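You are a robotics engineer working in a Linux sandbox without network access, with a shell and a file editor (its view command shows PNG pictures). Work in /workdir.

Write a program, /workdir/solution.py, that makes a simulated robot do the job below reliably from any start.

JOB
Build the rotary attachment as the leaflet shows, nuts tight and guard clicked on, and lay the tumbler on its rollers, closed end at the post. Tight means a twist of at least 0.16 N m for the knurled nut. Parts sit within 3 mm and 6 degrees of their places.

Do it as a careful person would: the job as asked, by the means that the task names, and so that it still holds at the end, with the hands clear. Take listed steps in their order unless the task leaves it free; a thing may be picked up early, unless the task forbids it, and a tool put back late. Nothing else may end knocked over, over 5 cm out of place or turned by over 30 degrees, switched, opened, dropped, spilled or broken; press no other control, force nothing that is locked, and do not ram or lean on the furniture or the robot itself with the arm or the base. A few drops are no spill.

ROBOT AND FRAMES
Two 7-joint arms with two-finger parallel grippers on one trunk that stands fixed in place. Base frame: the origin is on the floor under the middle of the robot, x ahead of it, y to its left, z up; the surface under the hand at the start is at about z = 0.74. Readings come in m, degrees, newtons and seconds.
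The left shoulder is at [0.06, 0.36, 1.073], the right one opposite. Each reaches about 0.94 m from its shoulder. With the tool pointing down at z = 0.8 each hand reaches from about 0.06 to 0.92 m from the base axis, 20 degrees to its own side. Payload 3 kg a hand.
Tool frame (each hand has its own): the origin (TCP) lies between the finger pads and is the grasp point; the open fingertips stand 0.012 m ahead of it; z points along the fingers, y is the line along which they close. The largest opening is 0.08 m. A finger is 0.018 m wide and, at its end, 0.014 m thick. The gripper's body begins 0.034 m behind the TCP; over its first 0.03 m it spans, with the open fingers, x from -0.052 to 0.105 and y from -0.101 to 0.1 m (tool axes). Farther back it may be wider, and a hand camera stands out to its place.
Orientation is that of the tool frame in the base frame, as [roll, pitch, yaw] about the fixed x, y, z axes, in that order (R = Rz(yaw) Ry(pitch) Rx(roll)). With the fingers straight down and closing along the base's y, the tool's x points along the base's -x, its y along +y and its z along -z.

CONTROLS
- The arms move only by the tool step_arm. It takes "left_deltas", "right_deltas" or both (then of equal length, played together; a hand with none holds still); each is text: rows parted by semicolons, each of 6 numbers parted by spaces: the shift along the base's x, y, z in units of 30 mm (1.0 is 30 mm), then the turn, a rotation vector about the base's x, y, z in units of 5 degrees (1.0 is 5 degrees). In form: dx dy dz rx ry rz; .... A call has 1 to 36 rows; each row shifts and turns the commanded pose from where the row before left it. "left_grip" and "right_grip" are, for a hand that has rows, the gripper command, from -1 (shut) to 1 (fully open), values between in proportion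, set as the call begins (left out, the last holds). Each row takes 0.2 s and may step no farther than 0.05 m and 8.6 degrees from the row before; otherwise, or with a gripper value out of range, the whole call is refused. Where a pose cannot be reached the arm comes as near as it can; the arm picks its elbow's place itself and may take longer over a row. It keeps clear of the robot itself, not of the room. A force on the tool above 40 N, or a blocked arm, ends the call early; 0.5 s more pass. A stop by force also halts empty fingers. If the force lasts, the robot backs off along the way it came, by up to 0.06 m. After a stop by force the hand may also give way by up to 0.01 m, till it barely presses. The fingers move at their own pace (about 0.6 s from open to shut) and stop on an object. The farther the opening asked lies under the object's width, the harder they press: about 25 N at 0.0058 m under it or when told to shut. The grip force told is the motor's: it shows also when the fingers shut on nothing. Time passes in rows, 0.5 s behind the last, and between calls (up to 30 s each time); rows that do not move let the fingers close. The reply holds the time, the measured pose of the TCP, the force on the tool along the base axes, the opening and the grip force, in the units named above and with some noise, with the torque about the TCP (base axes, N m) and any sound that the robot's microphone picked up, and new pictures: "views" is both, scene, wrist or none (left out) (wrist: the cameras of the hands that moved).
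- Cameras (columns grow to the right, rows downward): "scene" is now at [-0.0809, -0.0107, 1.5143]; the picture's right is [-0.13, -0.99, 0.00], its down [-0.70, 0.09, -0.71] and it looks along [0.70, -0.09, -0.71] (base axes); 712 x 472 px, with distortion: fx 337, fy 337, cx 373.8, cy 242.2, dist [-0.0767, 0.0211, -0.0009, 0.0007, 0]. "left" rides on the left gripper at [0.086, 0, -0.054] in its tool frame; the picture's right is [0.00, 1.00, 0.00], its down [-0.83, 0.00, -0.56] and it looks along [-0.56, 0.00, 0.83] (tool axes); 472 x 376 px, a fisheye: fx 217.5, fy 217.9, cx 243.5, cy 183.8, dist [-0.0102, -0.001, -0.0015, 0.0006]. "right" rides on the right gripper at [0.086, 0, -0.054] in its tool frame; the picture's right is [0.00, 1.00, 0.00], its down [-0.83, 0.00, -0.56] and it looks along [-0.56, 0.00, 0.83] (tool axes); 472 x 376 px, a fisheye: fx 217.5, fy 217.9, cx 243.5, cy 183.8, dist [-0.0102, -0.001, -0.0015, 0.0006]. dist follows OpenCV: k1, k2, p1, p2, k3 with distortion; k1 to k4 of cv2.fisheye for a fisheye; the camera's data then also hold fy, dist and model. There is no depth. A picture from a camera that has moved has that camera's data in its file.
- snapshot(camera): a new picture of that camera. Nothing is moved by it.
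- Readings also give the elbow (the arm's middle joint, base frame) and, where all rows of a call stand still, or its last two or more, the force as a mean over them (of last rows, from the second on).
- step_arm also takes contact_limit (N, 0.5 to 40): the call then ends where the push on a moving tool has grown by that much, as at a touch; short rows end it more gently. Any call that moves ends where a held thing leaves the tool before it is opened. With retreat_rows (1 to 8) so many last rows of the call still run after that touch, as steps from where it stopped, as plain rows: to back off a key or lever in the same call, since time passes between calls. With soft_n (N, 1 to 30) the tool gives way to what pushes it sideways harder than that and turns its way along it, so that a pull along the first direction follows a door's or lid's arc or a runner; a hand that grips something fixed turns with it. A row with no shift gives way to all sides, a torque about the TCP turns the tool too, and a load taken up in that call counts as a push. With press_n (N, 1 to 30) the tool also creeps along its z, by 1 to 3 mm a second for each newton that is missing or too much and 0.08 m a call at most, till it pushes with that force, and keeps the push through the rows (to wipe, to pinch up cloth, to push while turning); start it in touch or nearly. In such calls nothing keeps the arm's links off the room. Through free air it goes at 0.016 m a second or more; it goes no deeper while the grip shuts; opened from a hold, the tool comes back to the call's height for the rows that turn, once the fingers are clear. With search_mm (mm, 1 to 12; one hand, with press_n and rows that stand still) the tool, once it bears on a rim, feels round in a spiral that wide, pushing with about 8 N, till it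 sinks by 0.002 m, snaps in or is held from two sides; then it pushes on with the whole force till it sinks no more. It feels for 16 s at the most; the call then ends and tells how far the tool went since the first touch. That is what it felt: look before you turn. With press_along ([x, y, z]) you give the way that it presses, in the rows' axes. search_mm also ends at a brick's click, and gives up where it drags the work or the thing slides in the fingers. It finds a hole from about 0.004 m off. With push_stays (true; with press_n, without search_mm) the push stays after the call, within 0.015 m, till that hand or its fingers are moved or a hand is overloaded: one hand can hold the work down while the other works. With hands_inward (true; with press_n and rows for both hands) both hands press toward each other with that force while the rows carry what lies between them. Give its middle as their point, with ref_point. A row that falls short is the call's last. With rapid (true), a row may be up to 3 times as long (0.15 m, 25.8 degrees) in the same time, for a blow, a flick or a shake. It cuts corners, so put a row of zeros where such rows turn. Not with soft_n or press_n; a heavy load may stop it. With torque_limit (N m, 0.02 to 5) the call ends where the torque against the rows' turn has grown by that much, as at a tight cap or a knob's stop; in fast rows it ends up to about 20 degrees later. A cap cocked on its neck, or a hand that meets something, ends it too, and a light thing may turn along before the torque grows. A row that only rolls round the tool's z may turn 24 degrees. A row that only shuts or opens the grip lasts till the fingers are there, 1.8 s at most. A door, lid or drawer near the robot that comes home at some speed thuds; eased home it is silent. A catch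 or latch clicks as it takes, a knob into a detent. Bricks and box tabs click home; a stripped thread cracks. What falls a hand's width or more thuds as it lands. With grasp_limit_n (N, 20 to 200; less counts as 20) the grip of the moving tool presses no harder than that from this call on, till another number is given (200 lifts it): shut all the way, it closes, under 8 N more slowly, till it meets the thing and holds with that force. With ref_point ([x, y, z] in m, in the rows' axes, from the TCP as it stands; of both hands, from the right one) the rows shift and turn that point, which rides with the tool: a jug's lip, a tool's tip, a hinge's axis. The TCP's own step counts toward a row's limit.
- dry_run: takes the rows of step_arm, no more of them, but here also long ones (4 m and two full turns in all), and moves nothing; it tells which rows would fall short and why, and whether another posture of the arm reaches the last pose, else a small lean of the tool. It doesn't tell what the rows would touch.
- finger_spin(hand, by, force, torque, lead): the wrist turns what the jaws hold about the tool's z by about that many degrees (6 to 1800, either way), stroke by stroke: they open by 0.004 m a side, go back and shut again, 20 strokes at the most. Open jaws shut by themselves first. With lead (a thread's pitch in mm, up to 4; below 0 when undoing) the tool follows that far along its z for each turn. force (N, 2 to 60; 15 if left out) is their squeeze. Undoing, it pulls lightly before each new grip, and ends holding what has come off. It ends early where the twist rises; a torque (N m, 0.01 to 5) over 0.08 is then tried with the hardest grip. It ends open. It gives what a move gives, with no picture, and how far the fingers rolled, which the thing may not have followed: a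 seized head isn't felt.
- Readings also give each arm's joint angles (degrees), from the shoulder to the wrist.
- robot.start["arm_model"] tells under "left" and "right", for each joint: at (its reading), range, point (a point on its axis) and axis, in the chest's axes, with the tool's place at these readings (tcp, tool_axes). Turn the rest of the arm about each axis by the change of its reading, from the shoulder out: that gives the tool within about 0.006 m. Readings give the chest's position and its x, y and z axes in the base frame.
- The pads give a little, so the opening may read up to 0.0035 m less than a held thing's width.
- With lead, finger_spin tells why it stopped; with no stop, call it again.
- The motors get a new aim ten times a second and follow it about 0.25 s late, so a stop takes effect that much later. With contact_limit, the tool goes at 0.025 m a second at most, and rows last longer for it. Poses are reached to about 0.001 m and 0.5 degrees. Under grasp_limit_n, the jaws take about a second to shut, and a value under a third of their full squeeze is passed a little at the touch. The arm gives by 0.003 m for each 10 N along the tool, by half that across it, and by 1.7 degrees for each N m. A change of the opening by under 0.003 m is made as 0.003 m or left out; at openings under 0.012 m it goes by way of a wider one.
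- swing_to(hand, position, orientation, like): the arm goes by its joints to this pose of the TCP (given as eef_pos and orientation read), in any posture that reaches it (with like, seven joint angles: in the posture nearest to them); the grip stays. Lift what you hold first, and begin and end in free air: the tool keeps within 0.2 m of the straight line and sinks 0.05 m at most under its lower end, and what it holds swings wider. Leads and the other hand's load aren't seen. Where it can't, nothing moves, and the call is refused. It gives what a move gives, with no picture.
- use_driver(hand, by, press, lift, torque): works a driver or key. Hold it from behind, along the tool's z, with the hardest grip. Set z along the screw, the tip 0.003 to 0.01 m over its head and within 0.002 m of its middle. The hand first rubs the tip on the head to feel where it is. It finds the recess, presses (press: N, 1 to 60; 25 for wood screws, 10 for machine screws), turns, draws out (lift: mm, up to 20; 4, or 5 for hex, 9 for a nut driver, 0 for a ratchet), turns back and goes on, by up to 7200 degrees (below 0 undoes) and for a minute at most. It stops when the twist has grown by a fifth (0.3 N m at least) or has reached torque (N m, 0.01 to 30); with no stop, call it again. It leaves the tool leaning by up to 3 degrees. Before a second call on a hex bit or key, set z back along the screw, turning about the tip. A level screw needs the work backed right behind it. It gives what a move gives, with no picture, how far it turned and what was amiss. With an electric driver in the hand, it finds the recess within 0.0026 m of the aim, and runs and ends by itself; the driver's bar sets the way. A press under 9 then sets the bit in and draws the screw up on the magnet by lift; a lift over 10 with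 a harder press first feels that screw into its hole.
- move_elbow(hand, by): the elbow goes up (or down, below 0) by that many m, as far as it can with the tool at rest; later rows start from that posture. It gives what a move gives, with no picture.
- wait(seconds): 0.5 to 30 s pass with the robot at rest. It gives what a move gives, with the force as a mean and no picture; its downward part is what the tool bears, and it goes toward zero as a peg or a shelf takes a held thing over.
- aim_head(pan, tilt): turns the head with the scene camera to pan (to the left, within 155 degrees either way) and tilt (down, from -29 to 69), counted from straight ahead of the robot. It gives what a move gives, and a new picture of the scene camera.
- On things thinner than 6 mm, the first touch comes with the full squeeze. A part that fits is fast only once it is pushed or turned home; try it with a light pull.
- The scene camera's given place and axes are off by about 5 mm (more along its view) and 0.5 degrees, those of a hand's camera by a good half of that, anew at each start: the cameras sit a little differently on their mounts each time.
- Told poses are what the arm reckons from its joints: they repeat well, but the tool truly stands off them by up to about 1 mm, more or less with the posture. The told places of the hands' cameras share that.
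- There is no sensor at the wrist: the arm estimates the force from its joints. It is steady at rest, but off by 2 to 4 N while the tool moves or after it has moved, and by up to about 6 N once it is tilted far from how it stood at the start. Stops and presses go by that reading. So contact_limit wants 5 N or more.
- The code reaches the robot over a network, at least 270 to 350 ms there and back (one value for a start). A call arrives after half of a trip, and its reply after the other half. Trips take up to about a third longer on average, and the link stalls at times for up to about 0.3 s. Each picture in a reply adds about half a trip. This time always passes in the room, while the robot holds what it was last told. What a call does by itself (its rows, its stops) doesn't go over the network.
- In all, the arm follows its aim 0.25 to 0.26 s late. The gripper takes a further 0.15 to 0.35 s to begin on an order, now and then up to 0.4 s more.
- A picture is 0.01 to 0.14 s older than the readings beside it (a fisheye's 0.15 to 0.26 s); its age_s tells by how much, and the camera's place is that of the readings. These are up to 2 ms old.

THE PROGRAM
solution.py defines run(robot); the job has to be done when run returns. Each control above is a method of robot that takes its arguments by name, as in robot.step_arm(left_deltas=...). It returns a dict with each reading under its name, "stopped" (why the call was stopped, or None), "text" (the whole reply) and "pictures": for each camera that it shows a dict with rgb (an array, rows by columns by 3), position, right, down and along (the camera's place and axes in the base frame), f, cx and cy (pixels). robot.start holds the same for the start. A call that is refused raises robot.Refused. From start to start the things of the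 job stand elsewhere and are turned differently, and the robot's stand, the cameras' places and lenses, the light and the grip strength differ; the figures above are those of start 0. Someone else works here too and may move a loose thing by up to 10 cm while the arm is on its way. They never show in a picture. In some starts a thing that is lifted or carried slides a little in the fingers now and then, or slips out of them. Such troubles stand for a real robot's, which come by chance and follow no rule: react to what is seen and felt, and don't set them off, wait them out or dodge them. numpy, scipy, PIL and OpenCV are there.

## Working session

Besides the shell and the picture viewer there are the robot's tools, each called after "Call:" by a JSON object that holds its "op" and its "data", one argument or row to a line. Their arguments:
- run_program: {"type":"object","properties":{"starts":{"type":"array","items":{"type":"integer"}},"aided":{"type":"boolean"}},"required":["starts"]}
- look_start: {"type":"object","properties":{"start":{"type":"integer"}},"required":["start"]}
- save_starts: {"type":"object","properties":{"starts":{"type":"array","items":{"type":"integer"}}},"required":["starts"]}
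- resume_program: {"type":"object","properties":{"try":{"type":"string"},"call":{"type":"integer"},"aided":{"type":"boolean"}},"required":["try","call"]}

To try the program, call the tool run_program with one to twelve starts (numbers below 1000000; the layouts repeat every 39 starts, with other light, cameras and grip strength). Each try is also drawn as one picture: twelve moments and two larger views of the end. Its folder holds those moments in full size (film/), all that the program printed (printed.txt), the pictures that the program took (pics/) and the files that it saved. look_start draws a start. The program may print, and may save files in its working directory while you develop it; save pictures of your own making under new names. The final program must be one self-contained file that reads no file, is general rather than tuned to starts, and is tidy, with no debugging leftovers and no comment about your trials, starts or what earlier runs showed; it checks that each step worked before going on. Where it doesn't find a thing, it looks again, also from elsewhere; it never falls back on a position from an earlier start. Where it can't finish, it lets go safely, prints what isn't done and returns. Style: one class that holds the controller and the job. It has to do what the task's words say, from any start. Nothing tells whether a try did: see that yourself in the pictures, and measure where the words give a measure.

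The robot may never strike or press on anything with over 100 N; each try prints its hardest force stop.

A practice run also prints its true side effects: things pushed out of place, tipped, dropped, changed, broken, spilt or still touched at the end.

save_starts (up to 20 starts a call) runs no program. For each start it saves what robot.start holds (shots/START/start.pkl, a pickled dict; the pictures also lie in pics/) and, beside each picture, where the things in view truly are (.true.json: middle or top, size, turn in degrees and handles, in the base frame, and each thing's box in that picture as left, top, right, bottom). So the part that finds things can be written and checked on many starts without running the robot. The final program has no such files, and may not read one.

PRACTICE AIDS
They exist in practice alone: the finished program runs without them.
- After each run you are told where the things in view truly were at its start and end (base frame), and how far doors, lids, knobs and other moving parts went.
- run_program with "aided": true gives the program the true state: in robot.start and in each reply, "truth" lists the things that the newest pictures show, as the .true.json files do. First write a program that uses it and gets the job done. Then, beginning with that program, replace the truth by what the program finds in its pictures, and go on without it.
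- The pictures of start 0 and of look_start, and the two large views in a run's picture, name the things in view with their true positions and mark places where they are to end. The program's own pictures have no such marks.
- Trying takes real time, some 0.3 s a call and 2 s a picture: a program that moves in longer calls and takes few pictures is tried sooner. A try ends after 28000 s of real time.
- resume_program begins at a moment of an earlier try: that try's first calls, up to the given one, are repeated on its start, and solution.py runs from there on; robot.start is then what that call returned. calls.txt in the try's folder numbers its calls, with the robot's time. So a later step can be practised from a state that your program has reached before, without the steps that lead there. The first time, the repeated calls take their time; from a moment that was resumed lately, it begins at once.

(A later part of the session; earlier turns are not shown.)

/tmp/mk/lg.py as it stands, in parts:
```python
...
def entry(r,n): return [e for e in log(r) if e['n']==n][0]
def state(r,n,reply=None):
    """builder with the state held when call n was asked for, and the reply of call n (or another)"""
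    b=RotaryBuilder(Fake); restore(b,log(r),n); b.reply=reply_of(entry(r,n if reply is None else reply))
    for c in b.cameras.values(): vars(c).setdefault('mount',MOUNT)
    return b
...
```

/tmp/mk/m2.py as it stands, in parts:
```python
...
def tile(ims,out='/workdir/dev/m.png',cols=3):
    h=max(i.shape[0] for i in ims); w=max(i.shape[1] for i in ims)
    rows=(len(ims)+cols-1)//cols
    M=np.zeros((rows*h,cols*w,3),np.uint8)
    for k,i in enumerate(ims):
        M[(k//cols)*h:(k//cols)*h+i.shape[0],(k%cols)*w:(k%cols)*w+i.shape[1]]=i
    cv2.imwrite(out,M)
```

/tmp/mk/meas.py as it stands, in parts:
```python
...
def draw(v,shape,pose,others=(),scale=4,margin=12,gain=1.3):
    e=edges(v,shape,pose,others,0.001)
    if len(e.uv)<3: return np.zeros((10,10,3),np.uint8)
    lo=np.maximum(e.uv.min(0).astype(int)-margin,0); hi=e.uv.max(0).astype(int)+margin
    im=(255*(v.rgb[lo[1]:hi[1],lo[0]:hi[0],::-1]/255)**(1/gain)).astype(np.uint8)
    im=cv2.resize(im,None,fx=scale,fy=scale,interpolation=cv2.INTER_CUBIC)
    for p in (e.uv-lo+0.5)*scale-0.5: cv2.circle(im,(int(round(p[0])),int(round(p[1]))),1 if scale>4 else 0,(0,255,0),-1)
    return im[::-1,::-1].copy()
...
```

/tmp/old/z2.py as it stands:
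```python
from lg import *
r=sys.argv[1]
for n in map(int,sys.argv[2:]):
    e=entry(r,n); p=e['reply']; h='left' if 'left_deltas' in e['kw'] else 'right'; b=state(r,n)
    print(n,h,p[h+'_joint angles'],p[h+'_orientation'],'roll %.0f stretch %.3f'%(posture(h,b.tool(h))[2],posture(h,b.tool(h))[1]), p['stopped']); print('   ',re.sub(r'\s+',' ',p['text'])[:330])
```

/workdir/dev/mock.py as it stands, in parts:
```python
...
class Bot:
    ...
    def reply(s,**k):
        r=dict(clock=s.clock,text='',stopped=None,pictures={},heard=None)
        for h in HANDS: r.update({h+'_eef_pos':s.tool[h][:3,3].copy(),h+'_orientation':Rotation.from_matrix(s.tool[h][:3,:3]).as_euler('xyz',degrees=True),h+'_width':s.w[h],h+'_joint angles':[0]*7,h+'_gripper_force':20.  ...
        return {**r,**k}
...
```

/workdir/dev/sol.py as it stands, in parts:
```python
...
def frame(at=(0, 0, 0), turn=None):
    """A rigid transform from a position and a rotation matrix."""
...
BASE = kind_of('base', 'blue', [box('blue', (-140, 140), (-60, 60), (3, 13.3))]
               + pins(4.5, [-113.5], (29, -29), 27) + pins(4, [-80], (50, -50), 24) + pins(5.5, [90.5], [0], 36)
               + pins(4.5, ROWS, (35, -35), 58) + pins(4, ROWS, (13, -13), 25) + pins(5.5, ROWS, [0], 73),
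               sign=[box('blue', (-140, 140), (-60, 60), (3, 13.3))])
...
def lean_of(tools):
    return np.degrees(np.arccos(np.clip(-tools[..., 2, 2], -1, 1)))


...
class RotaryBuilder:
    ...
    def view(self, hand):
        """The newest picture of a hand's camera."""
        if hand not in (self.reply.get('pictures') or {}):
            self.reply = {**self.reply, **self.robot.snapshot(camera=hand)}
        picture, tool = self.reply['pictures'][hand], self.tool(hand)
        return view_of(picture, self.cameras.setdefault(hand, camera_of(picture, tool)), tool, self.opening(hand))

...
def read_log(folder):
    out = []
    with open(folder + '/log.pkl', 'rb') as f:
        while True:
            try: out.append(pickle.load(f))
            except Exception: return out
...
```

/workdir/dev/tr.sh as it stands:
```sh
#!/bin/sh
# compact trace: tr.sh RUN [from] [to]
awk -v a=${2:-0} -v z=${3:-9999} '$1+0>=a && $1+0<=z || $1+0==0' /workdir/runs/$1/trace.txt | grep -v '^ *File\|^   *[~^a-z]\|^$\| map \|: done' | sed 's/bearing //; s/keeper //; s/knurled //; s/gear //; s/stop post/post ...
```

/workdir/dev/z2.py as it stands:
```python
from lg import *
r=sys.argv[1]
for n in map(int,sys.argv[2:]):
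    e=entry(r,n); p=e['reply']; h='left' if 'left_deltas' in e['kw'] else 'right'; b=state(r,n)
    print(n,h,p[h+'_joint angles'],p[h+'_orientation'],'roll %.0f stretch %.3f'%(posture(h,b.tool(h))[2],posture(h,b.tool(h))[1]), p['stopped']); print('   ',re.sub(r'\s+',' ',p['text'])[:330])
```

View /workdir/runs/026_start181/film.png

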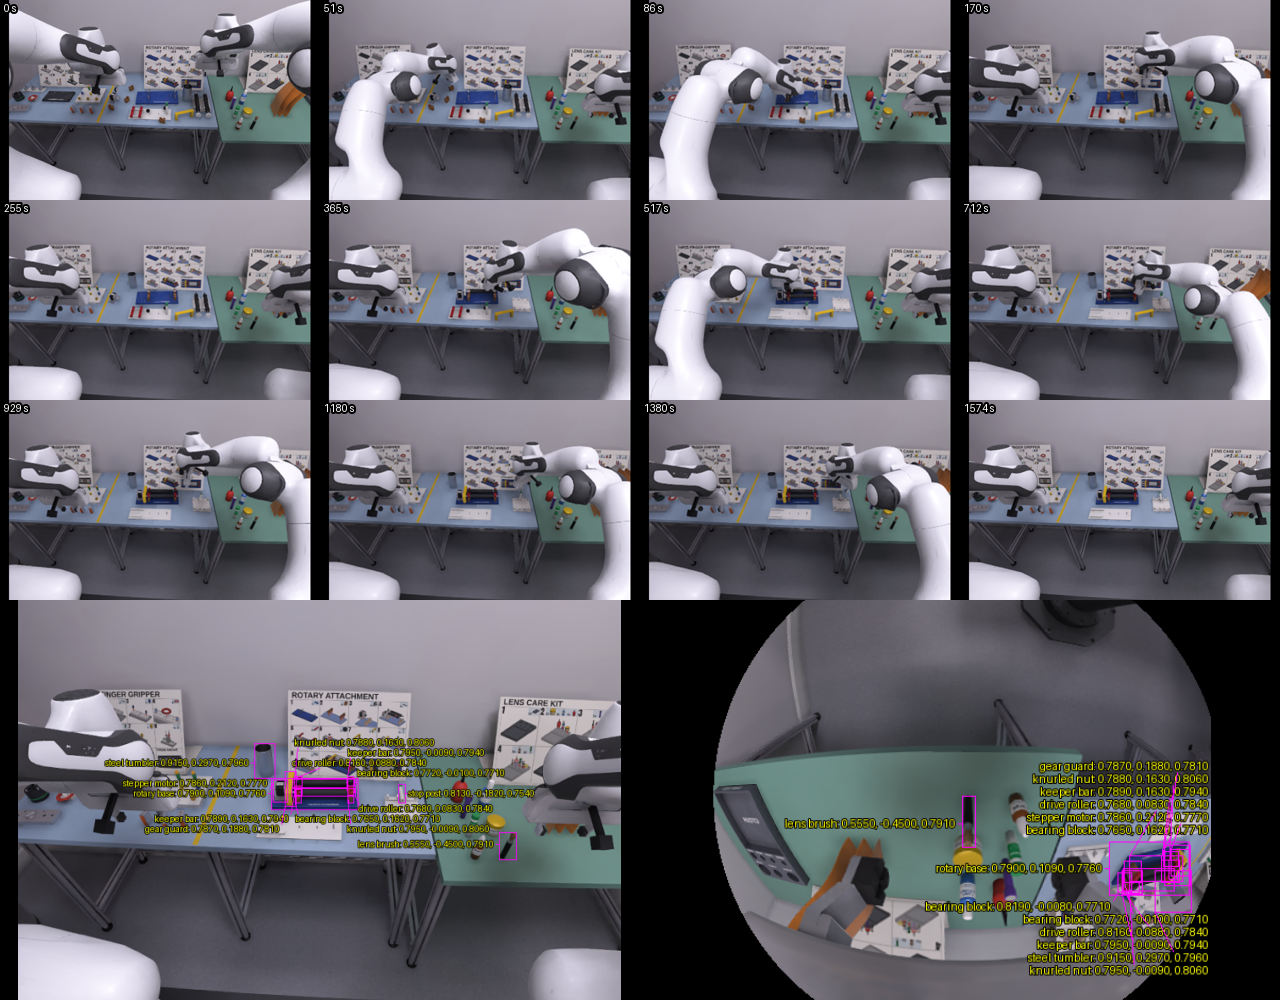

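```bash
cd /workdir/dev && cat z1.py s1.py; python lg.py 026_start183 398 408 | cut -c1-220; python z1.py 026_start183 400 tumbler | head -20; python s1.py 026_start1{72,73,74,75,76,77,78,79,80,81,82,83}
```

```text
# after-drop calls and true places: z1.py RUN n name
from lg import *
r,n,name=sys.argv[1],int(sys.argv[2]),sys.argv[3]
show(r,n-3,n+2)
for e in log(r):
    if n-4<=e['n']<=n+16:
        for t in truths(e['reply']):
            if name in t['name']: print(e['n'],'%.1f'%e['reply']['clock'],np.round(np.array(t['centre'])*1000),t['yaw'],t['tilt'])
b=state(r,n); print('base',np.round(b.base.pose[:3,3]*1000)); xs=np.nonzero(b.desk.any(1))[0]; ys=np.nonzero(b.desk.any(0))[0]; print('desk x',300+xs[[0,-1]],'y',ys[[0,-1]]-700)
from lg import *
import sol,io
for r in sys.argv[1:]:
    L=log(r); ns=[int(l.split()[0]) for l in open(folder(r)+'/trace.txt') if 'slipped out' in l]
    for n in ns:
        while not sol._U(io.BytesIO(entry(r,n-1)['state'])).load()['held'] is None and entry(r,n-1)['reply'][('left' if 'left_deltas' in entry(r,n-1)['kw'] else 'right')+'_width']<.006: n-=1
        e=entry(r,n); S=sol._U(io.BytesIO(e['state'])).load(); t=S['held']; k=e['kw']; h='left' if 'left_deltas' in k else 'right'; p=e['reply']
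        g=max(x['n'] for x in L if x['n']<n and x['stack'].endswith('take>grip')); pg=entry(r,g)['reply']
        rows=np.array([[float(v) for v in w.split()] for w in k[h+'_deltas'].split(';')]); m=re.search(r'row (\d+)',p['stopped'] or ''); i=int(m.group(1)) if m else -1
        G=inverse(t.in_hand)
        print(r[4:],n,t.kind.name.split()[-1],'grip@%d F%.0f w%.1f'%(g,pg[h+'_gripper_force'],pg[h+'_width']*1e3),'tcp in thing',np.round(G[:3,3]*1e3),'along',G[:3,2].round(1),'| row %d/%d'%(i,len(rows)),'dt %.1f'%(p['clock']-pg['clock']),'from',np.round(np.array(pg[h+'_eef_pos'])*1e3),'at',np.round(np.array(p[h+'_eef_pos'])*1e3),p.get('heard'),(p['stopped'] or '')[30:60])
398 1096.8 r take>travel>raise_elbow 1 [0 0 0 0 0 0] {'hand': 'left', 'by': 0.3} -> [ 420.5 -449.8  999.9] F [0.3, 1.5, 0.7] w79.7  
399 1098.0 l take>take>travel 2 [ 0.  -0.1  0.1 -0.  -0.   0. ] {'views': 'wrist'} -> [801.3 211.  921.7] F [-0.5, 1.5, -0.5] w65.8  
400 1099.5 l take>take>home_in 2 [ -2.3  -0.1 -19.9   0.   -0.    0.1] {} -> [799.3 211.3 901.9] F [0.6, 3.8, -2.2] w65.8  
401 1103.2 l take>take>move 13 [ -0.1  -0.1 -59.4   0.    0.    0. ] {'contact_limit': 9} -> [799.3 210.9 842.4] F [1.1, 2.5, 0.7] w65.8  
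402 1105.1 l take>take>grip 1 [0. 0. 0. 0. 0. 0.] {'left_grip': -1.0} -> [799.3 210.8 842.6] F [1.4, 2.5, 0.4] w55.0  
403 1106.7 l mount>insert>travel 27 [   1.4 -201.8   45.5  -72.9   70.9   46.6] {'views': 'wrist'} -> [799.6 210.3 920.7] F [1.6, 2.7, -4.1] w43.7 stopped in row 5 (left hand): the held thing left the tool; the comman 
404 1108.5 l recover>let_go>grip 1 [0. 0. 0. 0. 0. 0.] {'left_grip': 0.26} -> [799.7 210.  920.6] F [1.3, 2.7, -3.2] w50.6  
405 1110.5 l recover>let_go 6 [-0.   0.5 55.   0.   0.   0. ] {'views': 'wrist'} -> [799.6 211.3 975.6] F [2.5, 2.8, -5.0] w50.6  
406 1113.7 l tour>look_at>travel 11 [-71.2  41.4 -83.1  -4.3  37.5  13.3] {'left_grip': 1.0, 'views': 'wrist'} -> [727.9 252.5 892.6] F [-0.7, 1.4, 0.6] w79.7  
407 1115.8 l tour>look_at>travel 5 [-115.8    5.4   24.3   -4.5   14.3    4.9] {'left_grip': 1.0, 'views': 'wrist'} -> [612.  257.5 917.4] F [-0.9, 0.1, -1.5] w79.7  
408 1121.0 l tour>look_at>travel 21 [  80.3 -105.4   -0.1    0.1    0.  -105.1] {'left_grip': 1.0, 'views': 'wrist'} -> [692.8 152.  916.8] F [-2.1, 1.9, -1.2] w79.7  
397 1095.6 l take>take>travel 18 [ 381.5 -239.3  -77.9    0.1  -52.5    0.1] {'left_grip': 0.65, 'views': 'wrist'} -> [801.3 211.2 921.6] F [-0.5, 1.7, -0.6] w65.8  
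398 1096.8 r take>travel>raise_elbow 1 [0 0 0 0 0 0] {'hand': 'left', 'by': 0.3} -> [ 420.5 -449.8  999.9] F [0.3, 1.5, 0.7] w79.7  
399 1098.0 l take>take>travel 2 [ 0.  -0.1  0.1 -0.  -0.   0. ] {'views': 'wrist'} -> [801.3 211.  921.7] F [-0.5, 1.5, -0.5] w65.8  
400 1099.5 l take>take>home_in 2 [ -2.3  -0.1 -19.9   0.   -0.    0.1] {} -> [799.3 211.3 901.9] F [0.6, 3.8, -2.2] w65.8  
401 1103.2 l take>take>move 13 [ -0.1  -0.1 -59.4   0.    0.    0. ] {'contact_limit': 9} -> [799.3 210.9 842.4] F [1.1, 2.5, 0.7] w65.8  
402 1105.1 l take>take>grip 1 [0. 0. 0. 0. 0. 0.] {'left_grip': -1.0} -> [799.3 210.8 842.6] F [1.4, 2.5, 0.4] w55.0  
396 1091.1 [806. 211. 796.] -149.0 0
397 1095.6 [806. 211. 796.] -149.0 0
398 1096.8 [806. 211. 796.] -149.0 0
399 1098.0 [806. 211. 796.] -149.0 0
400 1099.5 [806. 211. 796.] -149.0 0
401 1103.2 [806. 211. 796.] -149.0 0
402 1105.1 [806. 211. 796.] -149.0 0
403 1106.7 [807. 292. 779.] -175.0 77
404 1108.5 [1005.  208.  768.] 153.0 90
405 1110.5 [1005.  208.  768.] 153.0 90
406 1113.7 [1005.  208.  768.] 153.0 90
407 1115.8 [1005.  208.  768.] 153.0 90
408 1121.0 [1005.  208.  768.] 153.0 90
409 1125.5 [1005.  208.  768.] 153.0 90
start174 25 block grip@24 F33 w15.9 tcp in thing [ 0.  0. 28.] along [-0.  -0.1 -1. ] | row 10/24 dt 2.8 from [574. 208. 768.] at [614. 149. 808.] None  the held thing left the tool;
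start174 123 motor grip@122 F33 w42.0 tcp in thing [-0.  0. 35.] along [ 0. -0. -1.] | row 6/16 dt 1.7 from [683. 157. 775.] at [690. 143. 804.] None the held thing left the tool; 
start177 14 block grip@13 F40 w16.0 tcp in thing [ 0. -0. 28.] along [-0.   0.1 -1. ] | row 4/19 dt 1.5 from [629. 296. 768.] at [635. 291. 796.] None the held thing left the tool; 
start177 43 block grip@42 F40 w16.0 tcp in thing [ 0.  1. 30.] along [-0.  -0.3 -1. ] | row 19/19 dt 4.7 from [662. 354. 770.] at [715. 178. 852.] None  the held thing left the tool;
start178 299 post grip@298 F27 w13.5 tcp in thing [-0.  0. 87.] along [-0.  0. -1.] | row 5/15 dt 1.6 from [ 595. -112.  832.] at [ 617. -112.  866.] None  the held thing left the tool;
start179 23 block grip@22 F37 w15.9 tcp in thing [ 0.  0. 28.] along [ 0.  -0.1 -1. ] | row 13/18 dt 3.6 from [604. 207. 768.] at [713.  79. 856.] None  the held thing left the tool;
start179 399 tumbler grip@398 F37 w55.2 tcp in thing [ -3.   0. 124.] along [ 0.8  0.  -0.6] | row 18/32 dt 4.6 from [684. 189. 864.] at [723. 113. 906.] None  the held thing left the tool;
start180 14 block grip@13 F30 w16.0 tcp in thing [-0. -1. 28.] along [ 0.   0.1 -1. ] | row 9/21 dt 2.6 from [721. 302. 768.] at [734. 240. 807.] None the held thing left the tool; 
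start181 40 block grip@39 F36 w16.0 tcp in thing [ 0. -5. 36.] along [-0.   0.4 -0.9] | row 22/30 dt 5.1 from [675. 389. 776.] at [799.  51. 865.] None  the held thing left the tool;
start181 332 post grip@331 F36 w13.3 tcp in thing [-1.  0. 87.] along [ 0.3  0.  -1. ] | row 5/18 dt 1.7 from [ 746. -172.  831.] at [ 750. -159.  855.] None  the held thing left the tool;
start182 37 block grip@36 F39 w16.0 tcp in thing [-0.  0. 31.] along [ 0.  -0.1 -1. ] | row 23/29 dt 5.3 from [556. 266. 771.] at [754. -10. 860.] None : the held thing left the tool
start183 58 block grip@57 F38 w33.8 tcp in thing [ 5. -0. 35.] along [-0.5  0.  -0.9] | row 7/23 dt 2.9 from [780. 264. 776.] at [755. 226. 844.] None the held thing left the tool; 
start183 403 tumbler grip@402 F38 w55.0 tcp in thing [ -5.  -0. 103.] along [ 0.8  0.  -0.6] | row 5/27 dt 1.6 from [799. 211. 843.] at [800. 210. 921.] None the held thing left the tool; 
```

```bash
cd /workdir/dev && cat x1.py lg.py
```

```text
# crops around the true place of a thing in the views of calls a..z:  x1.py RUN a z name [half] [step]
from lg import *
def views_of(r,a,z):
    out=[]
    for e in log(r):
        if a<=e['n']<=z and e['reply']['pictures']:
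            b=state(r,e['n'],e['n'])
            for h in b.reply['pictures']:
                if h in HANDS:
                    v=b.view(h); v.rgb=b.reply['pictures'][h]['rgb']; v.n=e['n']; v.truth=truths(b.reply); v.stack=e['stack']; out.append(v)
    return out
if __name__=='__main__':
    r,a,z,name=sys.argv[1],int(sys.argv[2]),int(sys.argv[3]),sys.argv[4]; half=int(sys.argv[5]) if len(sys.argv)>5 else 50
    V=views_of(r,a,z); T=[t for v in V for t in v.truth if name in t['name']]; t=T[int(sys.argv[6]) if len(sys.argv)>6 else -1]; print({k:t[k] for k in ('name','centre','yaw','tilt')})
    ims=[]
    for v in V:
        p=project(v,np.array(t['centre'])); 
        if sample(v.field,p)>.5:
            im=cv2.getRectSubPix(np.ascontiguousarray(v.rgb),(2*half,2*half),tuple(map(float,p))); im=cv2.resize(im,(240,240),interpolation=cv2.INTER_CUBIC)[::-1,::-1].copy(); cv2.putText(im,str(v.n),(3,14),0,.5,(255,0,255),1); ims.append(im)
    ims=ims[:15]; ims+=[ims[0]*0]*(-len(ims)%5)
    cv2.imwrite('m.png',np.vstack([np.hstack(ims[i:i+5]) for i in range(0,len(ims),5)])[...,::-1])
from off import *

def folder(r): return r if r.startswith('/') else '/workdir/runs/'+r
_L={}
def log(r):
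    if r not in _L: _L[r]=read_log(folder(r))
    return _L[r]
def entry(r,n): return [e for e in log(r) if e['n']==n][0]
def state(r,n,reply=None):
    """builder with the state held when call n was asked for, and the reply of call n (or another)"""
    b=RotaryBuilder(Fake); restore(b,log(r),n); b.reply=reply_of(entry(r,n if reply is None else reply))
    for c in b.cameras.values(): vars(c).setdefault('mount',MOUNT)
    return b
def truths(rep):
    T=rep.get('truth') or []; return T['things'] if isinstance(T,dict) else T
def show(r,a,z):
    for e in log(r):
        if a<=e['n']<=z:
            k=e['kw']; p=e['reply']; h='left' if 'left_deltas' in k or k.get('camera')=='left' else 'right'
            rows=k.get(h+'_deltas','').split(';'); o={x:(round(y,2) if isinstance(y,float) else y) for x,y in k.items() if 'deltas' not in x}
            d=np.sum([[float(v) for v in w.split()] for w in rows if w]or[[0]*6],0)*np.array([30,30,30,5,5,5])
            print(e['n'],'%.1f'%p['clock'],h[0],'>'.join(e['stack'].split('>')[-3:]),len(rows),np.round(d,1),o,'->',np.round(np.array(p[h+'_eef_pos'])*1000,1),'F',p[h+'_contact_force'],'w%.1f'%(p[h+'_width']*1000),(p.get('stopped') or '')[:70],p.get('sound') or '')
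def pics(r,ns,scale=2,crop=None,cols=3,kinds=None):
    ims=[]
    for n in ns:
        b=state(r,n+1 if n+1<=log(r)[-1]['n'] else n,n)
        for h in b.reply['pictures']:
            if h not in HANDS: continue
            v=b.view(h); v.rgb=b.reply['pictures'][h]['rgb']; v.name='%d %s'%(n,h)
            ts=sorted(b.things,key=lambda t:(t is not b.held, np.linalg.norm(middle(t)-v.tool[:3,3])))
            ims.append(draw(v,ts,scale,crop))
    tile(ims,cols=cols)
if __name__=='__main__':
    if sys.argv[2]=='p': pics(sys.argv[1],[int(v) for v in sys.argv[3].split(',')],*map(eval,sys.argv[4:]))
    else: show(sys.argv[1],int(sys.argv[2]),int(sys.argv[3]))
```

```bash
cd /workdir && sh dev/tr.sh 026_start179 345 426; echo; sh dev/tr.sh 026_start182 325 374; echo; sh dev/tr.sh 026_start176 55 72;  echo; sh dev/tr.sh 026_start179 148 160
```

```text
 347 968.7 held(slid [0.4 -0. -0.6] 0.8) post q0.64 [761 -83 870] err [0.4 -1.9 -0.2] yaw 78.8/3.0 t 0.7/0
 347 968.7 base(True moved [0. -1.4] 0.32) base q0.65 [755 7 778] err [-0.5 -0.4 1.8] yaw -86.0/-86.0 t 0.1/0
 348 970.4 held(slid [-0.2 0. 0. ] 0.3) post q0.56 [762 -84 843] err [0.2 -1.1 -0.2] yaw 78.8/3.0 t 0.2/1
 348 970.4 base(True moved [0.7 -1. ] 0.42) base q0.72 [756 6 777] err [0.1 -1.4 0.7] yaw -86.4/-86.0 t 0.0/0
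 354 988.8 base(True moved [-1.1 2.2] 0.13) base q0.58 [755 8 778] err [-0.9 0.7 1.8] yaw -86.3/-86.0 t 0.1/0
 354 988.8 sits(True off 0.4) post q0.63 [761 -83 801] err [-0.8 0.2 -0.9] yaw 78.7/3.0 t 0.3/0
 354 988.8 take tumbler left final cost 6.7 leans [53, 37] tight 0
 360 1004.2 see1(True moved 2.3 0) tumbler q0.71 [710 285 796] err [-2. -0.5 0. ] yaw 15.1/81.0 t 0.0/0
 364 1015.7 * the left hand did not get to its place
 370 1030.3 see1(True moved 0.4 0) tumbler q0.79 [686 188 796] err [-0.6 1. 0. ] yaw 0.0/36.0 t 0.0/0
 370 1030.3 take tumbler left final cost 6.5 leans [60, 30] tight 0
 373 1037.7 see1(True moved 0.9 0) tumbler q0.73 [686 189 796] err [-1.1 1.7 0. ] yaw -45.0/36.0 t 0.0/0
 379 1056.9 held(slid [-0.4 0. 0.7] 0.0) tumbler q0.71 [756 -12 884] err [-0.2 0.3 1.7] yaw 44.7/-177.0 t 89.7/90
 379 1056.9 base(False moved [0. 0.] 0.00) base q0.58 [755 8 778] err [-0.9 0.7 1.8] yaw -86.3/-86.0 t 0.1/0
 379 1056.9 * the base is not where it was; looking for it
 381 1071.2 base(False moved [0. 0.] 0.00) base q0.58 [755 8 778] err [-0.9 0.7 1.8] yaw -86.3/-86.0 t 0.1/0
 384 1092.2 base(False moved [0. 0.] 0.00) base q0.58 [755 8 778] err [-0.9 0.7 1.8] yaw -86.3/-86.0 t 0.1/0
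 384 1092.2 * the base was not found
 390 1124.0 see1(True moved 1.4 0) tumbler q0.80 [686 187 796] err [-1.1 0.6 0. ] yaw 0.0/36.0 t 0.0/0
 394 1135.1 see2(True moved 1.2 0) tumbler q0.75 [687 186 796] err [0.1 0.2 0.1] yaw 0.3/36.0 t 0.0/0
 394 1135.1 take tumbler left final cost 6.9 leans [53, 37] tight 0
 395 1142.3 see1(True moved 1.4 0) tumbler q0.65 [686 187 796] err [-1.1 0.9 0. ] yaw -29.8/36.0 t 0.0/0
 399 1148.6 STOP stopped in row 18 (left hand): the held thing left the tool; the commanded pose is now the measured one
 399 1153.2 * the tumbler slipped out of the fingers
 412 1193.7 base(True moved [0.8 -0.8] 0.12) base q0.67 [756 7 778] err [-0.1 -0. 2.1] yaw -86.2/-86.0 t 0.1/0
 414 1215.2 see2(True moved 0.5 0) tumbler q0.64 [624 -7 773] err [-0.3 -1.6 0.3] yaw -20.5/161.0 t 90.0/90
 414 1215.2 take tumbler right final cost 1.8 leans [7, 8] tight 0
 415 1217.8 see1(True moved 1.2 1) tumbler q0.68 [625 -7 773] err [0.9 -1.9 0.3] yaw -111.2/161.0 t 90.0/90
 419 1231.5 held(slid [0.6 0. 0. ] 0.0) tumbler q0.70 [757 -12 885] err [-0.1 1.8 0.5] yaw 170.7/4.0 t 90.1/90
 419 1231.5 base(True moved [-0.1 0.6] 0.12) base q0.76 [756 8 778] err [-0.2 0.6 2.4] yaw -86.3/-86.0 t 0.0/0
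 420 1233.7 held(slid [-0.4 0. -0.1] 0.0) tumbler q0.59 [757 -13 828] err [-0.2 1.4 1.4] yaw 45.0/3.0 t 90.1/90
 420 1233.7 base(True moved [0. 0.1] 0.03) base q0.71 [756 8 778] err [-0.2 0.7 2.4] yaw -86.3/-86.0 t 0.1/0
 425 1242.9 base(True moved [-0.5 -0.1] 0.09) base q0.74 [755 8 778] err [-0.7 0.6 1.8] yaw -86.3/-86.0 t 0.0/0
 425 1242.9 sits(True off 0.3) tumbler q0.79 [757 -19 817] err [0.2 1.3 -0.3] yaw 38.5/4.0 t 90.0/90
 426 1248.1 * The attachment is built and the tumbler lies on its rollers.

 327 932.4 held(slid [0. -0. -1.] 0.2) post q0.62 [754 -13 871] err [-0.7 -0. 0.7] yaw -63.5/11.0 t 0.2/0
 327 932.4 base(True moved [-1. 1.1] 0.05) base q0.59 [758 79 778] err [-1. -0.1 2.1] yaw -93.2/-93.0 t 0.0/0
 328 934.2 held(slid [0.2 0. 0.5] 0.2) post q0.62 [753 -11 844] err [-0.8 1. -0.1] yaw -63.5/11.0 t 0.4/0
 328 934.2 base(True moved [-0.1 0.9] 0.05) base q0.57 [758 80 777] err [-1.1 0.8 1.4] yaw -93.2/-93.0 t 0.1/0
 334 949.0 base(True moved [0.5 -1.2] 0.20) base q0.64 [758 78 778] err [-0.6 -0.5 2.3] yaw -93.2/-93.0 t 0.2/0
 334 949.0 sits(True off 0.5) post q0.65 [753 -12 802] err [-1. -0.1 -0.5] yaw -63.2/12.0 t 0.8/0
 334 949.0 take tumbler left final cost 6.1 leans [53, 37] tight 0
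 337 958.2 see1(True moved 1.4 0) tumbler q0.66 [673 320 796] err [-1.9 0.1 0. ] yaw -14.9/21.0 t 0.0/0
 340 963.3 * the fingers did not close on the tumbler as they should
 342 966.8 take tumbler left final cost 6.2 leans [52, 37] tight 0
 345 973.5 see1(True moved 0.2 0) tumbler q0.70 [673 320 796] err [-2. -0.1 0. ] yaw -14.9/21.0 t 0.0/0
 348 978.6 * the fingers did not close on the tumbler as they should
 352 990.6 see2(True moved 1.5 0) tumbler q0.72 [674 320 796] err [-0.6 -0.4 0.1] yaw -14.7/21.0 t 0.0/0
 352 990.6 take tumbler left final cost 6.2 leans [60, 30] tight 0
 355 1001.9 see1(True moved 2.2 0) tumbler q0.68 [672 320 796] err [-2.7 0.1 0. ] yaw -14.6/21.0 t 0.0/0
 361 1020.0 held(slid [-0.5 -0. 0.8] 0.0) tumbler q0.74 [758 59 884] err [-0.4 -0.3 1.1] yaw 116.6/176.0 t 89.7/90
 361 1020.0 base(False moved [0. 0.] 0.00) base q0.64 [758 78 778] err [-0.6 -0.5 2.3] yaw -93.2/-93.0 t 0.2/0
 361 1020.0 * the base is not where it was; looking for it
 365 1037.0 base(True moved [0.2 -0.1] 0.24) base q0.48 [759 78 778] err [-0.4 -0.5 1.8] yaw -93.2/-93.0 t 0.0/0
 366 1053.7 held(slid [-1.3 0.2 -1.2] 0.1) tumbler q0.80 [757 61 829] err [-0.5 0.9 2.1] yaw 126.5/176.0 t 89.8/89
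 366 1053.7 base(True moved [-0.2 -0.5] 0.32) base q0.75 [758 78 778] err [-0.6 -1. 2.3] yaw -92.9/-93.0 t 0.0/0
 371 1062.4 base(True moved [0.3 -0.1] 0.32) base q0.64 [759 78 778] err [-0.2 -1.2 2.3] yaw -93.2/-93.0 t 0.0/0
 371 1062.4 sits(True off 1.3) tumbler q0.92 [757 50 818] err [-0.2 0.2 1.5] yaw 106.4/177.0 t 89.9/90
 374 1069.8 * The attachment is built and the tumbler lies on its rollers.

 55 191.6 base(True moved [-0.1 -0.1] 0.03) base q0.69 [739 171 778] err [-0.9 0.3 1.8] yaw -88.4/-89.0 t 0.1/0
 55 191.6 sits(True off 0.9) block q0.69 [718 53 772] err [-2. 0.7 0.8] yaw 91.5/92.0 t 1.2/0
 55 191.6 take motor left final cost 3.8 leans [22, 22] tight 0
 56 203.2 see1(True moved 2.7 1) motor q0.66 [898 506 763] err [13.8 12.8 0. ] yaw 39.5/-140.0 t 0.0/0
 61 220.7 held(slid [-16.6 -0.1 -6.9] 180.0) motor q0.65 [736 294 844] err [0.1 -1. 0.5] yaw 91.4/92.0 t 0.3/1
 61 220.7 base(True moved [1.4 -1.7] 0.07) base q0.77 [741 170 778] err [0.5 -1.4 2.3] yaw -88.5/-89.0 t 0.0/0
 63 232.5 held(slid [-0.1 0. -0.3] 0.0) motor q0.72 [738 275 798] err [-0.5 0.9 0.2] yaw -88.7/-88.0 t 0.1/0
 63 232.5 base(True moved [-0.1 0.3] 0.09) base q0.71 [740 170 778] err [0.4 -1.1 2.2] yaw -88.6/-89.0 t 0.0/0
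 63 232.5 * the hand has no room to bring the motor home as it is held
 67 246.1 see1(True moved 1.8 0) motor q0.64 [723 127 777] err [0.3 -0.2 -0.5] yaw -90.0/-90.0 t 0.0/0
 67 246.1 take motor left final cost 0.2 leans [0, 0] tight 0
 68 248.8 see1(True moved 1.5 0) motor q0.67 [723 128 777] err [0.4 1.3 -0.5] yaw -89.7/-90.0 t 0.0/0
 72 258.6 held(slid [-0.8 0. -0.4] 0.0) motor q0.77 [738 273 845] err [-0.2 0.4 -0.4] yaw -88.6/-88.0 t 0.2/0
 72 258.6 base(True moved [-0.1 1.1] 0.02) base q0.75 [740 171 778] err [0.3 0. 2. ] yaw -88.6/-89.0 t 0.0/0

 148 478.3 base(True moved [1. 0.5] 0.19) base q0.65 [758 6 779] err [0.9 -1.3 2.8] yaw -86.4/-86.0 t 0.0/0
 148 478.3 sits(True off 1.0) roller q0.70 [735 -21 784] err [1.3 -1.6 0.2] yaw -166.4/-176.0 t 90.9/90
 148 478.3 take bar left final cost 8.5 leans [0, 0] tight 1
 152 489.7 see1(True moved 0.2 0) bar q0.91 [592 116 758] err [-0.7 0.1 0.3] yaw 89.2/-91.0 t 0.0/0
 156 499.0 held(slid [0.9 -0.1 -1. ] 0.0) bar q0.88 [754 60 828] err [-1.3 0.3 0.9] yaw 93.6/-86.0 t 0.2/0
 156 499.0 base(True moved [-1.1 1.3] 0.22) base q0.67 [757 7 778] err [-0.1 -0.1 2.4] yaw -86.3/-86.0 t 0.1/0
 156 499.0 * the hand has no room to bring the bar home as it is held
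 160 509.2 see1(True moved 1.1 0) bar q0.93 [615 200 745] err [0.1 -0.2 0.2] yaw 89.9/-90.0 t 0.0/0
 160 509.2 take bar left final cost 2.4 leans [7, 7] tight 0
```

```bash
cd /workdir/dev && python lg.py 026_start182 337 349 | cut -c1-220; python lg.py 026_start182 356 361 | cut -c1-220; echo; python lg.py 026_start179 360 366 | cut -c1-220;  python z2.py 026_start179 360 363 364; sh tr.sh 026_start181 98 112; python - <<'EOF'
from lg import *
print(entry('026_start179',364)['reply']['text'][-700:])
EOF
python - <<'EOF'
from lg import *
import lg
ims=[]
for r,n in (('026_start179',379),('026_start179',381),('026_start179',384),('026_start182',361),('026_start182',365),('026_start181',104)):
    b=state(r,n+1,n)
    for h in b.reply['pictures']:
        v=b.view(h); v.rgb=b.reply['pictures'][h]['rgb']; v.name='%s %d'%(r[-3:],n)
        ims.append(draw(v,[t for t in b.things if t.seat is not None or t.kind is BASE or t is b.held],1,None))
tile(ims,cols=3)
EOF
```

```text
337 958.2 l take>take>travel 2 [ 0.1 -0.1 -0.2 -0.  -0.1 -0.1] {'views': 'wrist'} -> [672.  321.  922.7] F [-0.7, 0.6, 0.6] w65.9  
338 959.5 l take>take>home_in 2 [ -1.3   0.  -20.2  -0.   -0.1  -0.2] {} -> [672.  321.  922.7] F [-0.8, 0.7, 0.5] w65.9  
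339 961.3 l take>take>move 18 [ -1.2  -0.3 -81.9  -0.   -0.3  -0.3] {'contact_limit': 9} -> [672.8 321.3 915.1] F [-1.6, 0.2, 1.1] w65.9  
340 963.3 l take>take>grip 1 [0. 0. 0. 0. 0. 0.] {'left_grip': -1.0} -> [672.8 321.1 915.5] F [-1.1, 0.1, 0.9] w0.0  
341 964.8 l recover>let_go>grip 1 [0. 0. 0. 0. 0. 0.] {'left_grip': -0.84} -> [672.8 321.2 915.5] F [-1.1, 0.1, 0.9] w6.1  
342 966.8 l recover>let_go 6 [ 0.   0.1 55.   0.   0.   0. ] {'views': 'wrist'} -> [672.9 321.1 970.4] F [0.8, -0.4, 1.2] w6.1  
343 971.0 l take>take>travel 3 [ -2.   -0.7 -48.1   0.   -0.4   0.2] {'left_grip': 0.65, 'views': 'wrist'} -> [671.4 320.3 922.4] F [0.6, -0.9, 0.6] w66.1  
344 972.3 r take>travel>raise_elbow 1 [0 0 0 0 0 0] {'hand': 'left', 'by': 0.3} -> [ 419.8 -450.  1000.2] F [0.5, -0.1, 0.1] w36.7  
345 973.5 l take>take>travel 2 [-0.1  0.1 -0.1 -0.  -0.1 -0. ] {'views': 'wrist'} -> [671.4 320.3 922.4] F [0.5, -0.9, 0.5] w66.1  
346 974.9 l take>take>home_in 2 [ -0.3  -0.1 -20.1  -0.   -0.1  -0. ] {} -> [671.2 320.4 921.4] F [1.0, -0.7, 0.6] w66.1  
347 976.7 l take>take>move 18 [ -0.5   0.1 -80.6  -0.   -0.4  -0. ] {'contact_limit': 9} -> [671.9 321.5 916.2] F [-0.3, -0.8, 0.0] w66.1  
348 978.6 l take>take>grip 1 [0. 0. 0. 0. 0. 0.] {'left_grip': -1.0} -> [671.8 321.4 916.3] F [-0.1, -0.5, -0.3] w0.0  
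349 980.3 l recover>let_go>grip 1 [0. 0. 0. 0. 0. 0.] {'left_grip': -0.84} -> [671.8 321.4 916.3] F [-0.2, -0.5, -0.2] w6.1  
356 1003.4 l take>take>home_in 2 [ -2.1   0.6 -20.1   0.   -0.1   0.1] {} -> [669.4 321.  914.3] F [1.3, -0.6, 1.2] w65.9  
357 1008.3 l take>take>move 18 [  0.1  -0.  -80.6   0.   -0.1   0. ] {'contact_limit': 9} -> [669.5 320.3 833.6] F [-0.5, 0.6, 1.9] w65.9  
358 1010.3 l take>take>grip 1 [0. 0. 0. 0. 0. 0.] {'left_grip': -1.0} -> [669.4 320.4 833.9] F [-0.3, 0.2, 2.6] w55.4  
359 1017.3 l mount>insert>travel 31 [  89.7 -224.    54.5  -56.9   94.6   63.2] {'views': 'wrist'} -> [759.6  96.7 888.1] F [2.1, 1.1, -0.2] w55.4  
360 1018.8 r insert>travel>raise_elbow 1 [0 0 0 0 0 0] {'hand': 'left', 'by': 0.3} -> [ 419.9 -449.8 1000.2] F [0.6, -0.1, 0.0] w36.7  
361 1020.0 l mount>insert>travel 2 [-0.1 -0.  -0.  -0.  -0.  -0. ] {'views': 'wrist'} -> [759.6  96.5 888.1] F [2.0, 2.1, -0.7] w55.4  

360 1004.2 l take>take>travel 2 [ 0.1  0.1  0.  -0.  -0.   0. ] {'views': 'wrist'} -> [709.5 284.8 921.8] F [-2.2, -1.8, -0.1] w66.0  
361 1005.7 l take>take>home_in 2 [ -2.1  -0.2 -20.   -0.   -0.    0.1] {} -> [707.1 284.1 901.2] F [-1.3, -1.1, -0.6] w66.0  
362 1009.6 l take>take>move 14 [  0.2   0.2 -61.   -0.    0.1   0. ] {'contact_limit': 9} -> [707.3 284.8 840.9] F [-1.1, -0.5, 0.2] w66.0  
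363 1011.5 l take>take>grip 1 [0. 0. 0. 0. 0. 0.] {'left_grip': -1.0} -> [707.3 285.  840.9] F [-1.4, -0.4, 0.3] w55.7  
364 1015.7 l mount>insert>travel 28 [  45.8 -251.7   46.4  -82.3   62.8   47.9] {'views': 'wrist'} -> [736.3 134.4 908.1] F [-0.3, -0.1, -1.0] w55.7  
365 1022.0 l recover>put_away>travel 23 [-52.7  55.  -52.2  39.6 -55.7 -68.4] {} -> [683.3 188.9 855.9] F [-1.7, -0.1, -1.9] w55.7  
366 1023.9 r put_away>travel>raise_elbow 1 [0 0 0 0 0 0] {'hand': 'left', 'by': 0.3} -> [ 420.  -450.1  999.6] F [-0.9, 3.1, -0.5] w79.8  
360 left [-41.4, 33.0, 51.0, 119.9, -122.5, 36.4, 118.2] [179.7, 52.4, -165.4] roll 78 stretch 0.459 None
    clock: 1004.2 left_eef_pos: [0.7095, 0.2848, 0.9218] left_orientation: [179.7, 52.4, -165.4] left_contact_force: [-2.2, -1.8, -0.1] left_wrist_torque: [0.1, -0.37, -0.2] left_width: 0.066 left_gripper_force: 0.1 left_joint angles: [-41.4, 33.0, 51.0, 119.9, -122.5, 36.4, 118.2] left_elbow: [0.2641, 0.4539, 1.3101] right_eef_pos:
363 left [-52.1, 59.3, 62.9, 120.4, -139.2, 54.5, 112.1] [179.8, 52.8, -165.1] roll 95 stretch 0.479 None
    clock: 1011.5 left_eef_pos: [0.7073, 0.285, 0.8409] left_orientation: [179.8, 52.8, -165.1] left_contact_force: [-1.4, -0.4, 0.3] left_mean force: [-1.23, -0.39, 0.26] left_wrist_torque: [0.1, -0.31, -0.19] left_width: 0.0557 left_gripper_force: 36.4 left_joint angles: [-52.1, 59.3, 62.9, 120.4, -139.2, 54.5, 112.1] left_elbow: 
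364 left [-46.5, 98.9, 93.5, 102.6, -106.2, 69.1, 118.7] [-153.0, -4.9, -119.0] roll 68 stretch 0.544 None
    clock: 1015.7 left_eef_pos: [0.7363, 0.1344, 0.9081] left_orientation: [-153.0, -4.9, -119.0] left_contact_force: [-0.3, -0.1, -1.0] left_wrist_torque: [0.08, -0.12, -0.08] left_width: 0.0557 left_gripper_force: 37.5 left_joint angles: [-46.5, 98.9, 93.5, 102.6, -106.2, 69.1, 118.7] left_elbow: [0.3351, 0.53, 1.0291] left hand o
 99 336.5 see1(True moved 2.4 0) roller q0.68 [732 -209 762] err [-0.2 -0. -1. ] yaw -0.0/-90.0 t 90.6/90
 103 346.9 held(slid [-0.1 -0.1 1.4] 4.0) roller q0.63 [771 86 835] err [-0.4 0.9 0.2] yaw 145.6/-176.0 t 86.1/87
 103 346.9 base(True moved [0.7 -0.3] 0.13) base q0.56 [794 111 777] err [-0.3 -0.5 1.3] yaw -86.6/-86.0 t 0.1/0
 104 349.1 held(slid [-0.1 0. 0. ] 0.1) roller q0.64 [771 84 808] err [0.2 0.1 0.3] yaw -174.2/-176.0 t 90.2/91
 104 349.1 base(False moved [0. 0.] 0.00) base q0.56 [794 111 777] err [-0.3 -0.5 1.3] yaw -86.6/-86.0 t 0.1/0
 104 349.1 * the base is not where it was; looking for it
 106 365.2 base(True moved [0.4 0. ] 0.09) base q0.57 [794 111 777] err [0.1 -0.4 1.4] yaw -86.6/-86.0 t 0.0/0
 107 369.2 held(slid [0.2 0. -0.1] 0.2) roller q0.64 [771 85 808] err [0.5 -0. 0.4] yaw -178.2/-177.0 t 89.9/90
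 107 369.2 base(True moved [0. -0.2] 0.23) base q0.51 [794 110 776] err [0.2 -0.8 0.5] yaw -86.8/-86.0 t 0.2/0
 111 383.2 base(True moved [-0.2 0. ] 0.28) base q0.53 [794 110 778] err [-0.1 -0.7 2. ] yaw -86.5/-86.0 t 0.0/0
 111 383.2 sits(True off 1.8) roller q0.67 [772 85 782] err [0.1 -0.1 -1.7] yaw -164.7/-177.0 t 91.1/90
 111 383.2 take bar left final cost 2.4 leans [0, 0] tight 0
118.7]
left_elbow: [0.3351, 0.53, 1.0291]
left hand out of reach, approached as far as the arm can: row 17 (row 17: joint 2, 7 at its end (1 is at the shoulder); short by 0.009 m and 4.0 degrees)
right_eef_pos: [0.4201, -0.45, 0.9996]
right_orientation: [-180.0, 0.0, -179.9]
right_contact_force: [0.0, 0.9, 0.0]
right_wrist_torque: [0.05, -0.01, 0.05]
right_width: 0.0798
right_gripper_force: 0.2
right_joint angles: [-0.6, -26.3, -13.8, 156.1, -7.9, 49.9, -8.0]
right_elbow: [-0.008, -0.3789, 1.3921]
left joints allow a turn about the tool's z of: [320.0, 0.0]
chest position: [0.0002, -0.0, 1.073]
chest axes: [[1.0, 0.0, -0.0002], [0.0, 1.0, 0.0], [0.0002, 0.0, 1.0]]
head pan, tilt: [0.8, 44.5]
```

View /workdir/dev/m.png

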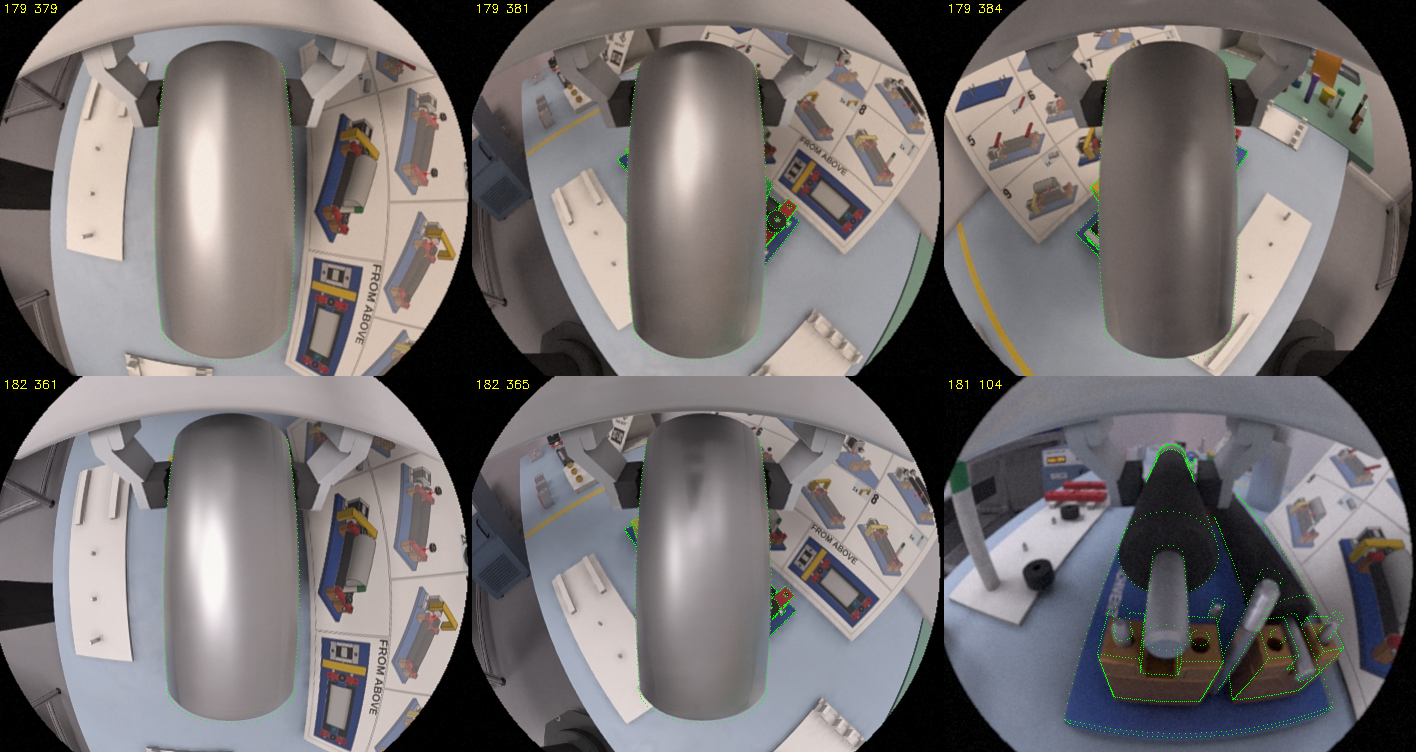

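```bash
cd /workdir/dev && cat fk.py | head -30; cat > j1.py <<'EOF'
# collect tool poses + joint angles of all logged calls
from lg import *
import glob,sol,io,lg
rows=[]
for f in sorted(glob.glob('/workdir/runs/02[1236]_start*')):
    L=read_log(f)
    for e in L:
        k=e['kw']; p=e['reply']
        h='left' if 'left_deltas' in k else 'right' if 'right_deltas' in k else None
        if not h or 'twist' in e['stack']: continue
        T=frame(p[h+'_eef_pos'],Rotation.from_euler('xyz',p[h+'_orientation'],degrees=True).as_matrix())
        m=[l for l in p['text'].split('\n') if 'reach' in l or 'short' in l or 'itself' in l or 'kept' in l]
        rows.append((f[-12:],e['n'],h,T,p[h+'_joint angles'],e['stack'],' '.join(m)))
pickle.dump(rows,open('/tmp/joints.pkl','wb'))
for r in rows:
    if r[6]: print(r[0],r[1],r[2][0],np.round(r[3][:3,3]*1e3).astype(int),'lean %.0f'%lean_of(r[3]),np.round(r[4]).astype(int),'>'.join(r[5].split('>')[-3:]),r[6][-95:])
EOF
python j1.py | cut -c1-260
```

```text
from lg import *
def fk(model,q):
    T=np.eye(4); out=[]
    for at,p,a,v in zip(model['at'],model['point'],model['axis'],q):
        p=np.array(p)+[0,0,1.073]; a=unit(a); out.append((carry(T,p),T[:3,:3]@a))
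        T=T@turned(np.eye(4),rot(a,v-at),p)
    return out,T@frame(np.array(model['tcp'])+[0,0,1.073],np.array(model['tool_axes']).T)
if __name__=='__main__':
    r='020_start84'; m=entry(r,0)['reply']['arm_model']['left']
    for n in (90,91,94,95,100,103,104,107,108,113,114,115,120,125):
        p=entry(r,n)['reply']; J,T=fk(m,p['left_joint angles']); W,a6=J[5]; a5=J[4][1]
        tool=frame(p['left_eef_pos'],Rotation.from_euler('xyz',p['left_orientation'],degrees=True).as_matrix())
        tb=[t for t in truths(p) if 'tumbler' in t['name']]
        print(n,(p['stopped'] or '')[30:60],'tcp',np.round(T[:3,3]*1e3),'W',np.round(W*1e3),'model',np.round(posture('left',tool)[0]*1e3),'a5',a5,'a6',a6,p['left_contact_force'],tb and tb[0]['centre'])
022_start123 533 l [640 171 881] lean 53 [ 72  47 -53 137  -3 -33 -87] shift>put_away>travel can: row 9 (row 9: joint 6 at its end (1 is at the shoulder); short by 0.004 m and 4.0 degrees)
022_start123 550 l [638 170 883] lean 53 [ 71  44 -50 137   2 -33 -94] shift>put_away>travel can: row 9 (row 9: joint 6 at its end (1 is at the shoulder); short by 0.003 m and 3.0 degrees)
022_start125 86 l [620 155 798] lean 57 [ 86  62 -59 128 164  44  64] shift>put_away>travel can: row 5 (row 5: joint 5 at its end (1 is at the shoulder); short by 0.004 m and 0.0 degrees)
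023_start169 272 l [714 -31 875] lean 17 [ 164  -92  -89   82 -107   82  -58] look_around>look_at>travel n: row 13 (row 13: joint 1 at its end (1 is at the shoulder); short by 0.001 m and 6.0 degrees)
023_start169 275 l [708 -25 911] lean 13 [164 -86 -91  80 -96  84 -27] take>take>travel can: row 9 (row 9: joint 1 at its end (1 is at the shoulder); short by 0.004 m and 6.0 degrees)
023_start169 278 l [698 -24 953] lean 11 [164 -81 -90  81 -90  86 -20] look_around>look_at>travel can: row 3 (row 3: joint 1 at its end (1 is at the shoulder); short by 0.007 m and 4.0 degrees)
023_start169 281 l [702 -28 951] lean 13 [164 -80 -91  81 -92  84 -57] take>take>travel can: row 9 (row 9: joint 1 at its end (1 is at the shoulder); short by 0.012 m and 8.0 degrees)
023_start169 284 l [711 -29 915] lean 15 [ 164  -88  -88   82 -101   84  -95] take>take>travel can: row 8 (row 8: joint 1 at its end (1 is at the shoulder); short by 0.017 m and 7.0 degrees)
023_start169 287 l [712 -19 957] lean 13 [164 -79 -92  80 -89  83 -77] look_around>look_at>travel can: row 7 (row 7: joint 1 at its end (1 is at the shoulder); short by 0.003 m and 3.0 degrees)
026_start179 364 l [736 134 908] lean 27 [ -46   99   94  103 -106   69  119] mount>insert>travel row 17 (row 17: joint 2, 7 at its end (1 is at the shoulder); short by 0.009 m and 4.0 degrees)
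026_start179 397 l [684 189 864] lean 52 [-24  45  39 129  -3 -33 -33] take>take>move n: row 10 (row 10: joint 6 at its end (1 is at the shoulder); short by 0.008 m and 0.0 degrees)
026_start182 338 l [672 321 923] lean 52 [-38  32  41 139   1 -33 -26] take>take>home_in can: row 1 (row 1: joint 6 at its end (1 is at the shoulder); short by 0.011 m and 0.0 degrees)
026_start182 339 l [673 321 915] lean 52 [-38  33  41 138   0 -33 -27] take>take>move can: row 5 (row 5: joint 6 at its end (1 is at the shoulder); short by 0.006 m and 0.0 degrees)
026_start182 346 l [671 320 921] lean 52 [-38  31  40 139   0 -33 -25] take>take>home_in can: row 1 (row 1: joint 6 at its end (1 is at the shoulder); short by 0.009 m and 0.0 degrees)
026_start182 347 l [672 322 916] lean 52 [-37  32  39 138  -2 -33 -24] take>take>move can: row 5 (row 5: joint 6 at its end (1 is at the shoulder); short by 0.007 m and 0.0 degrees)
```

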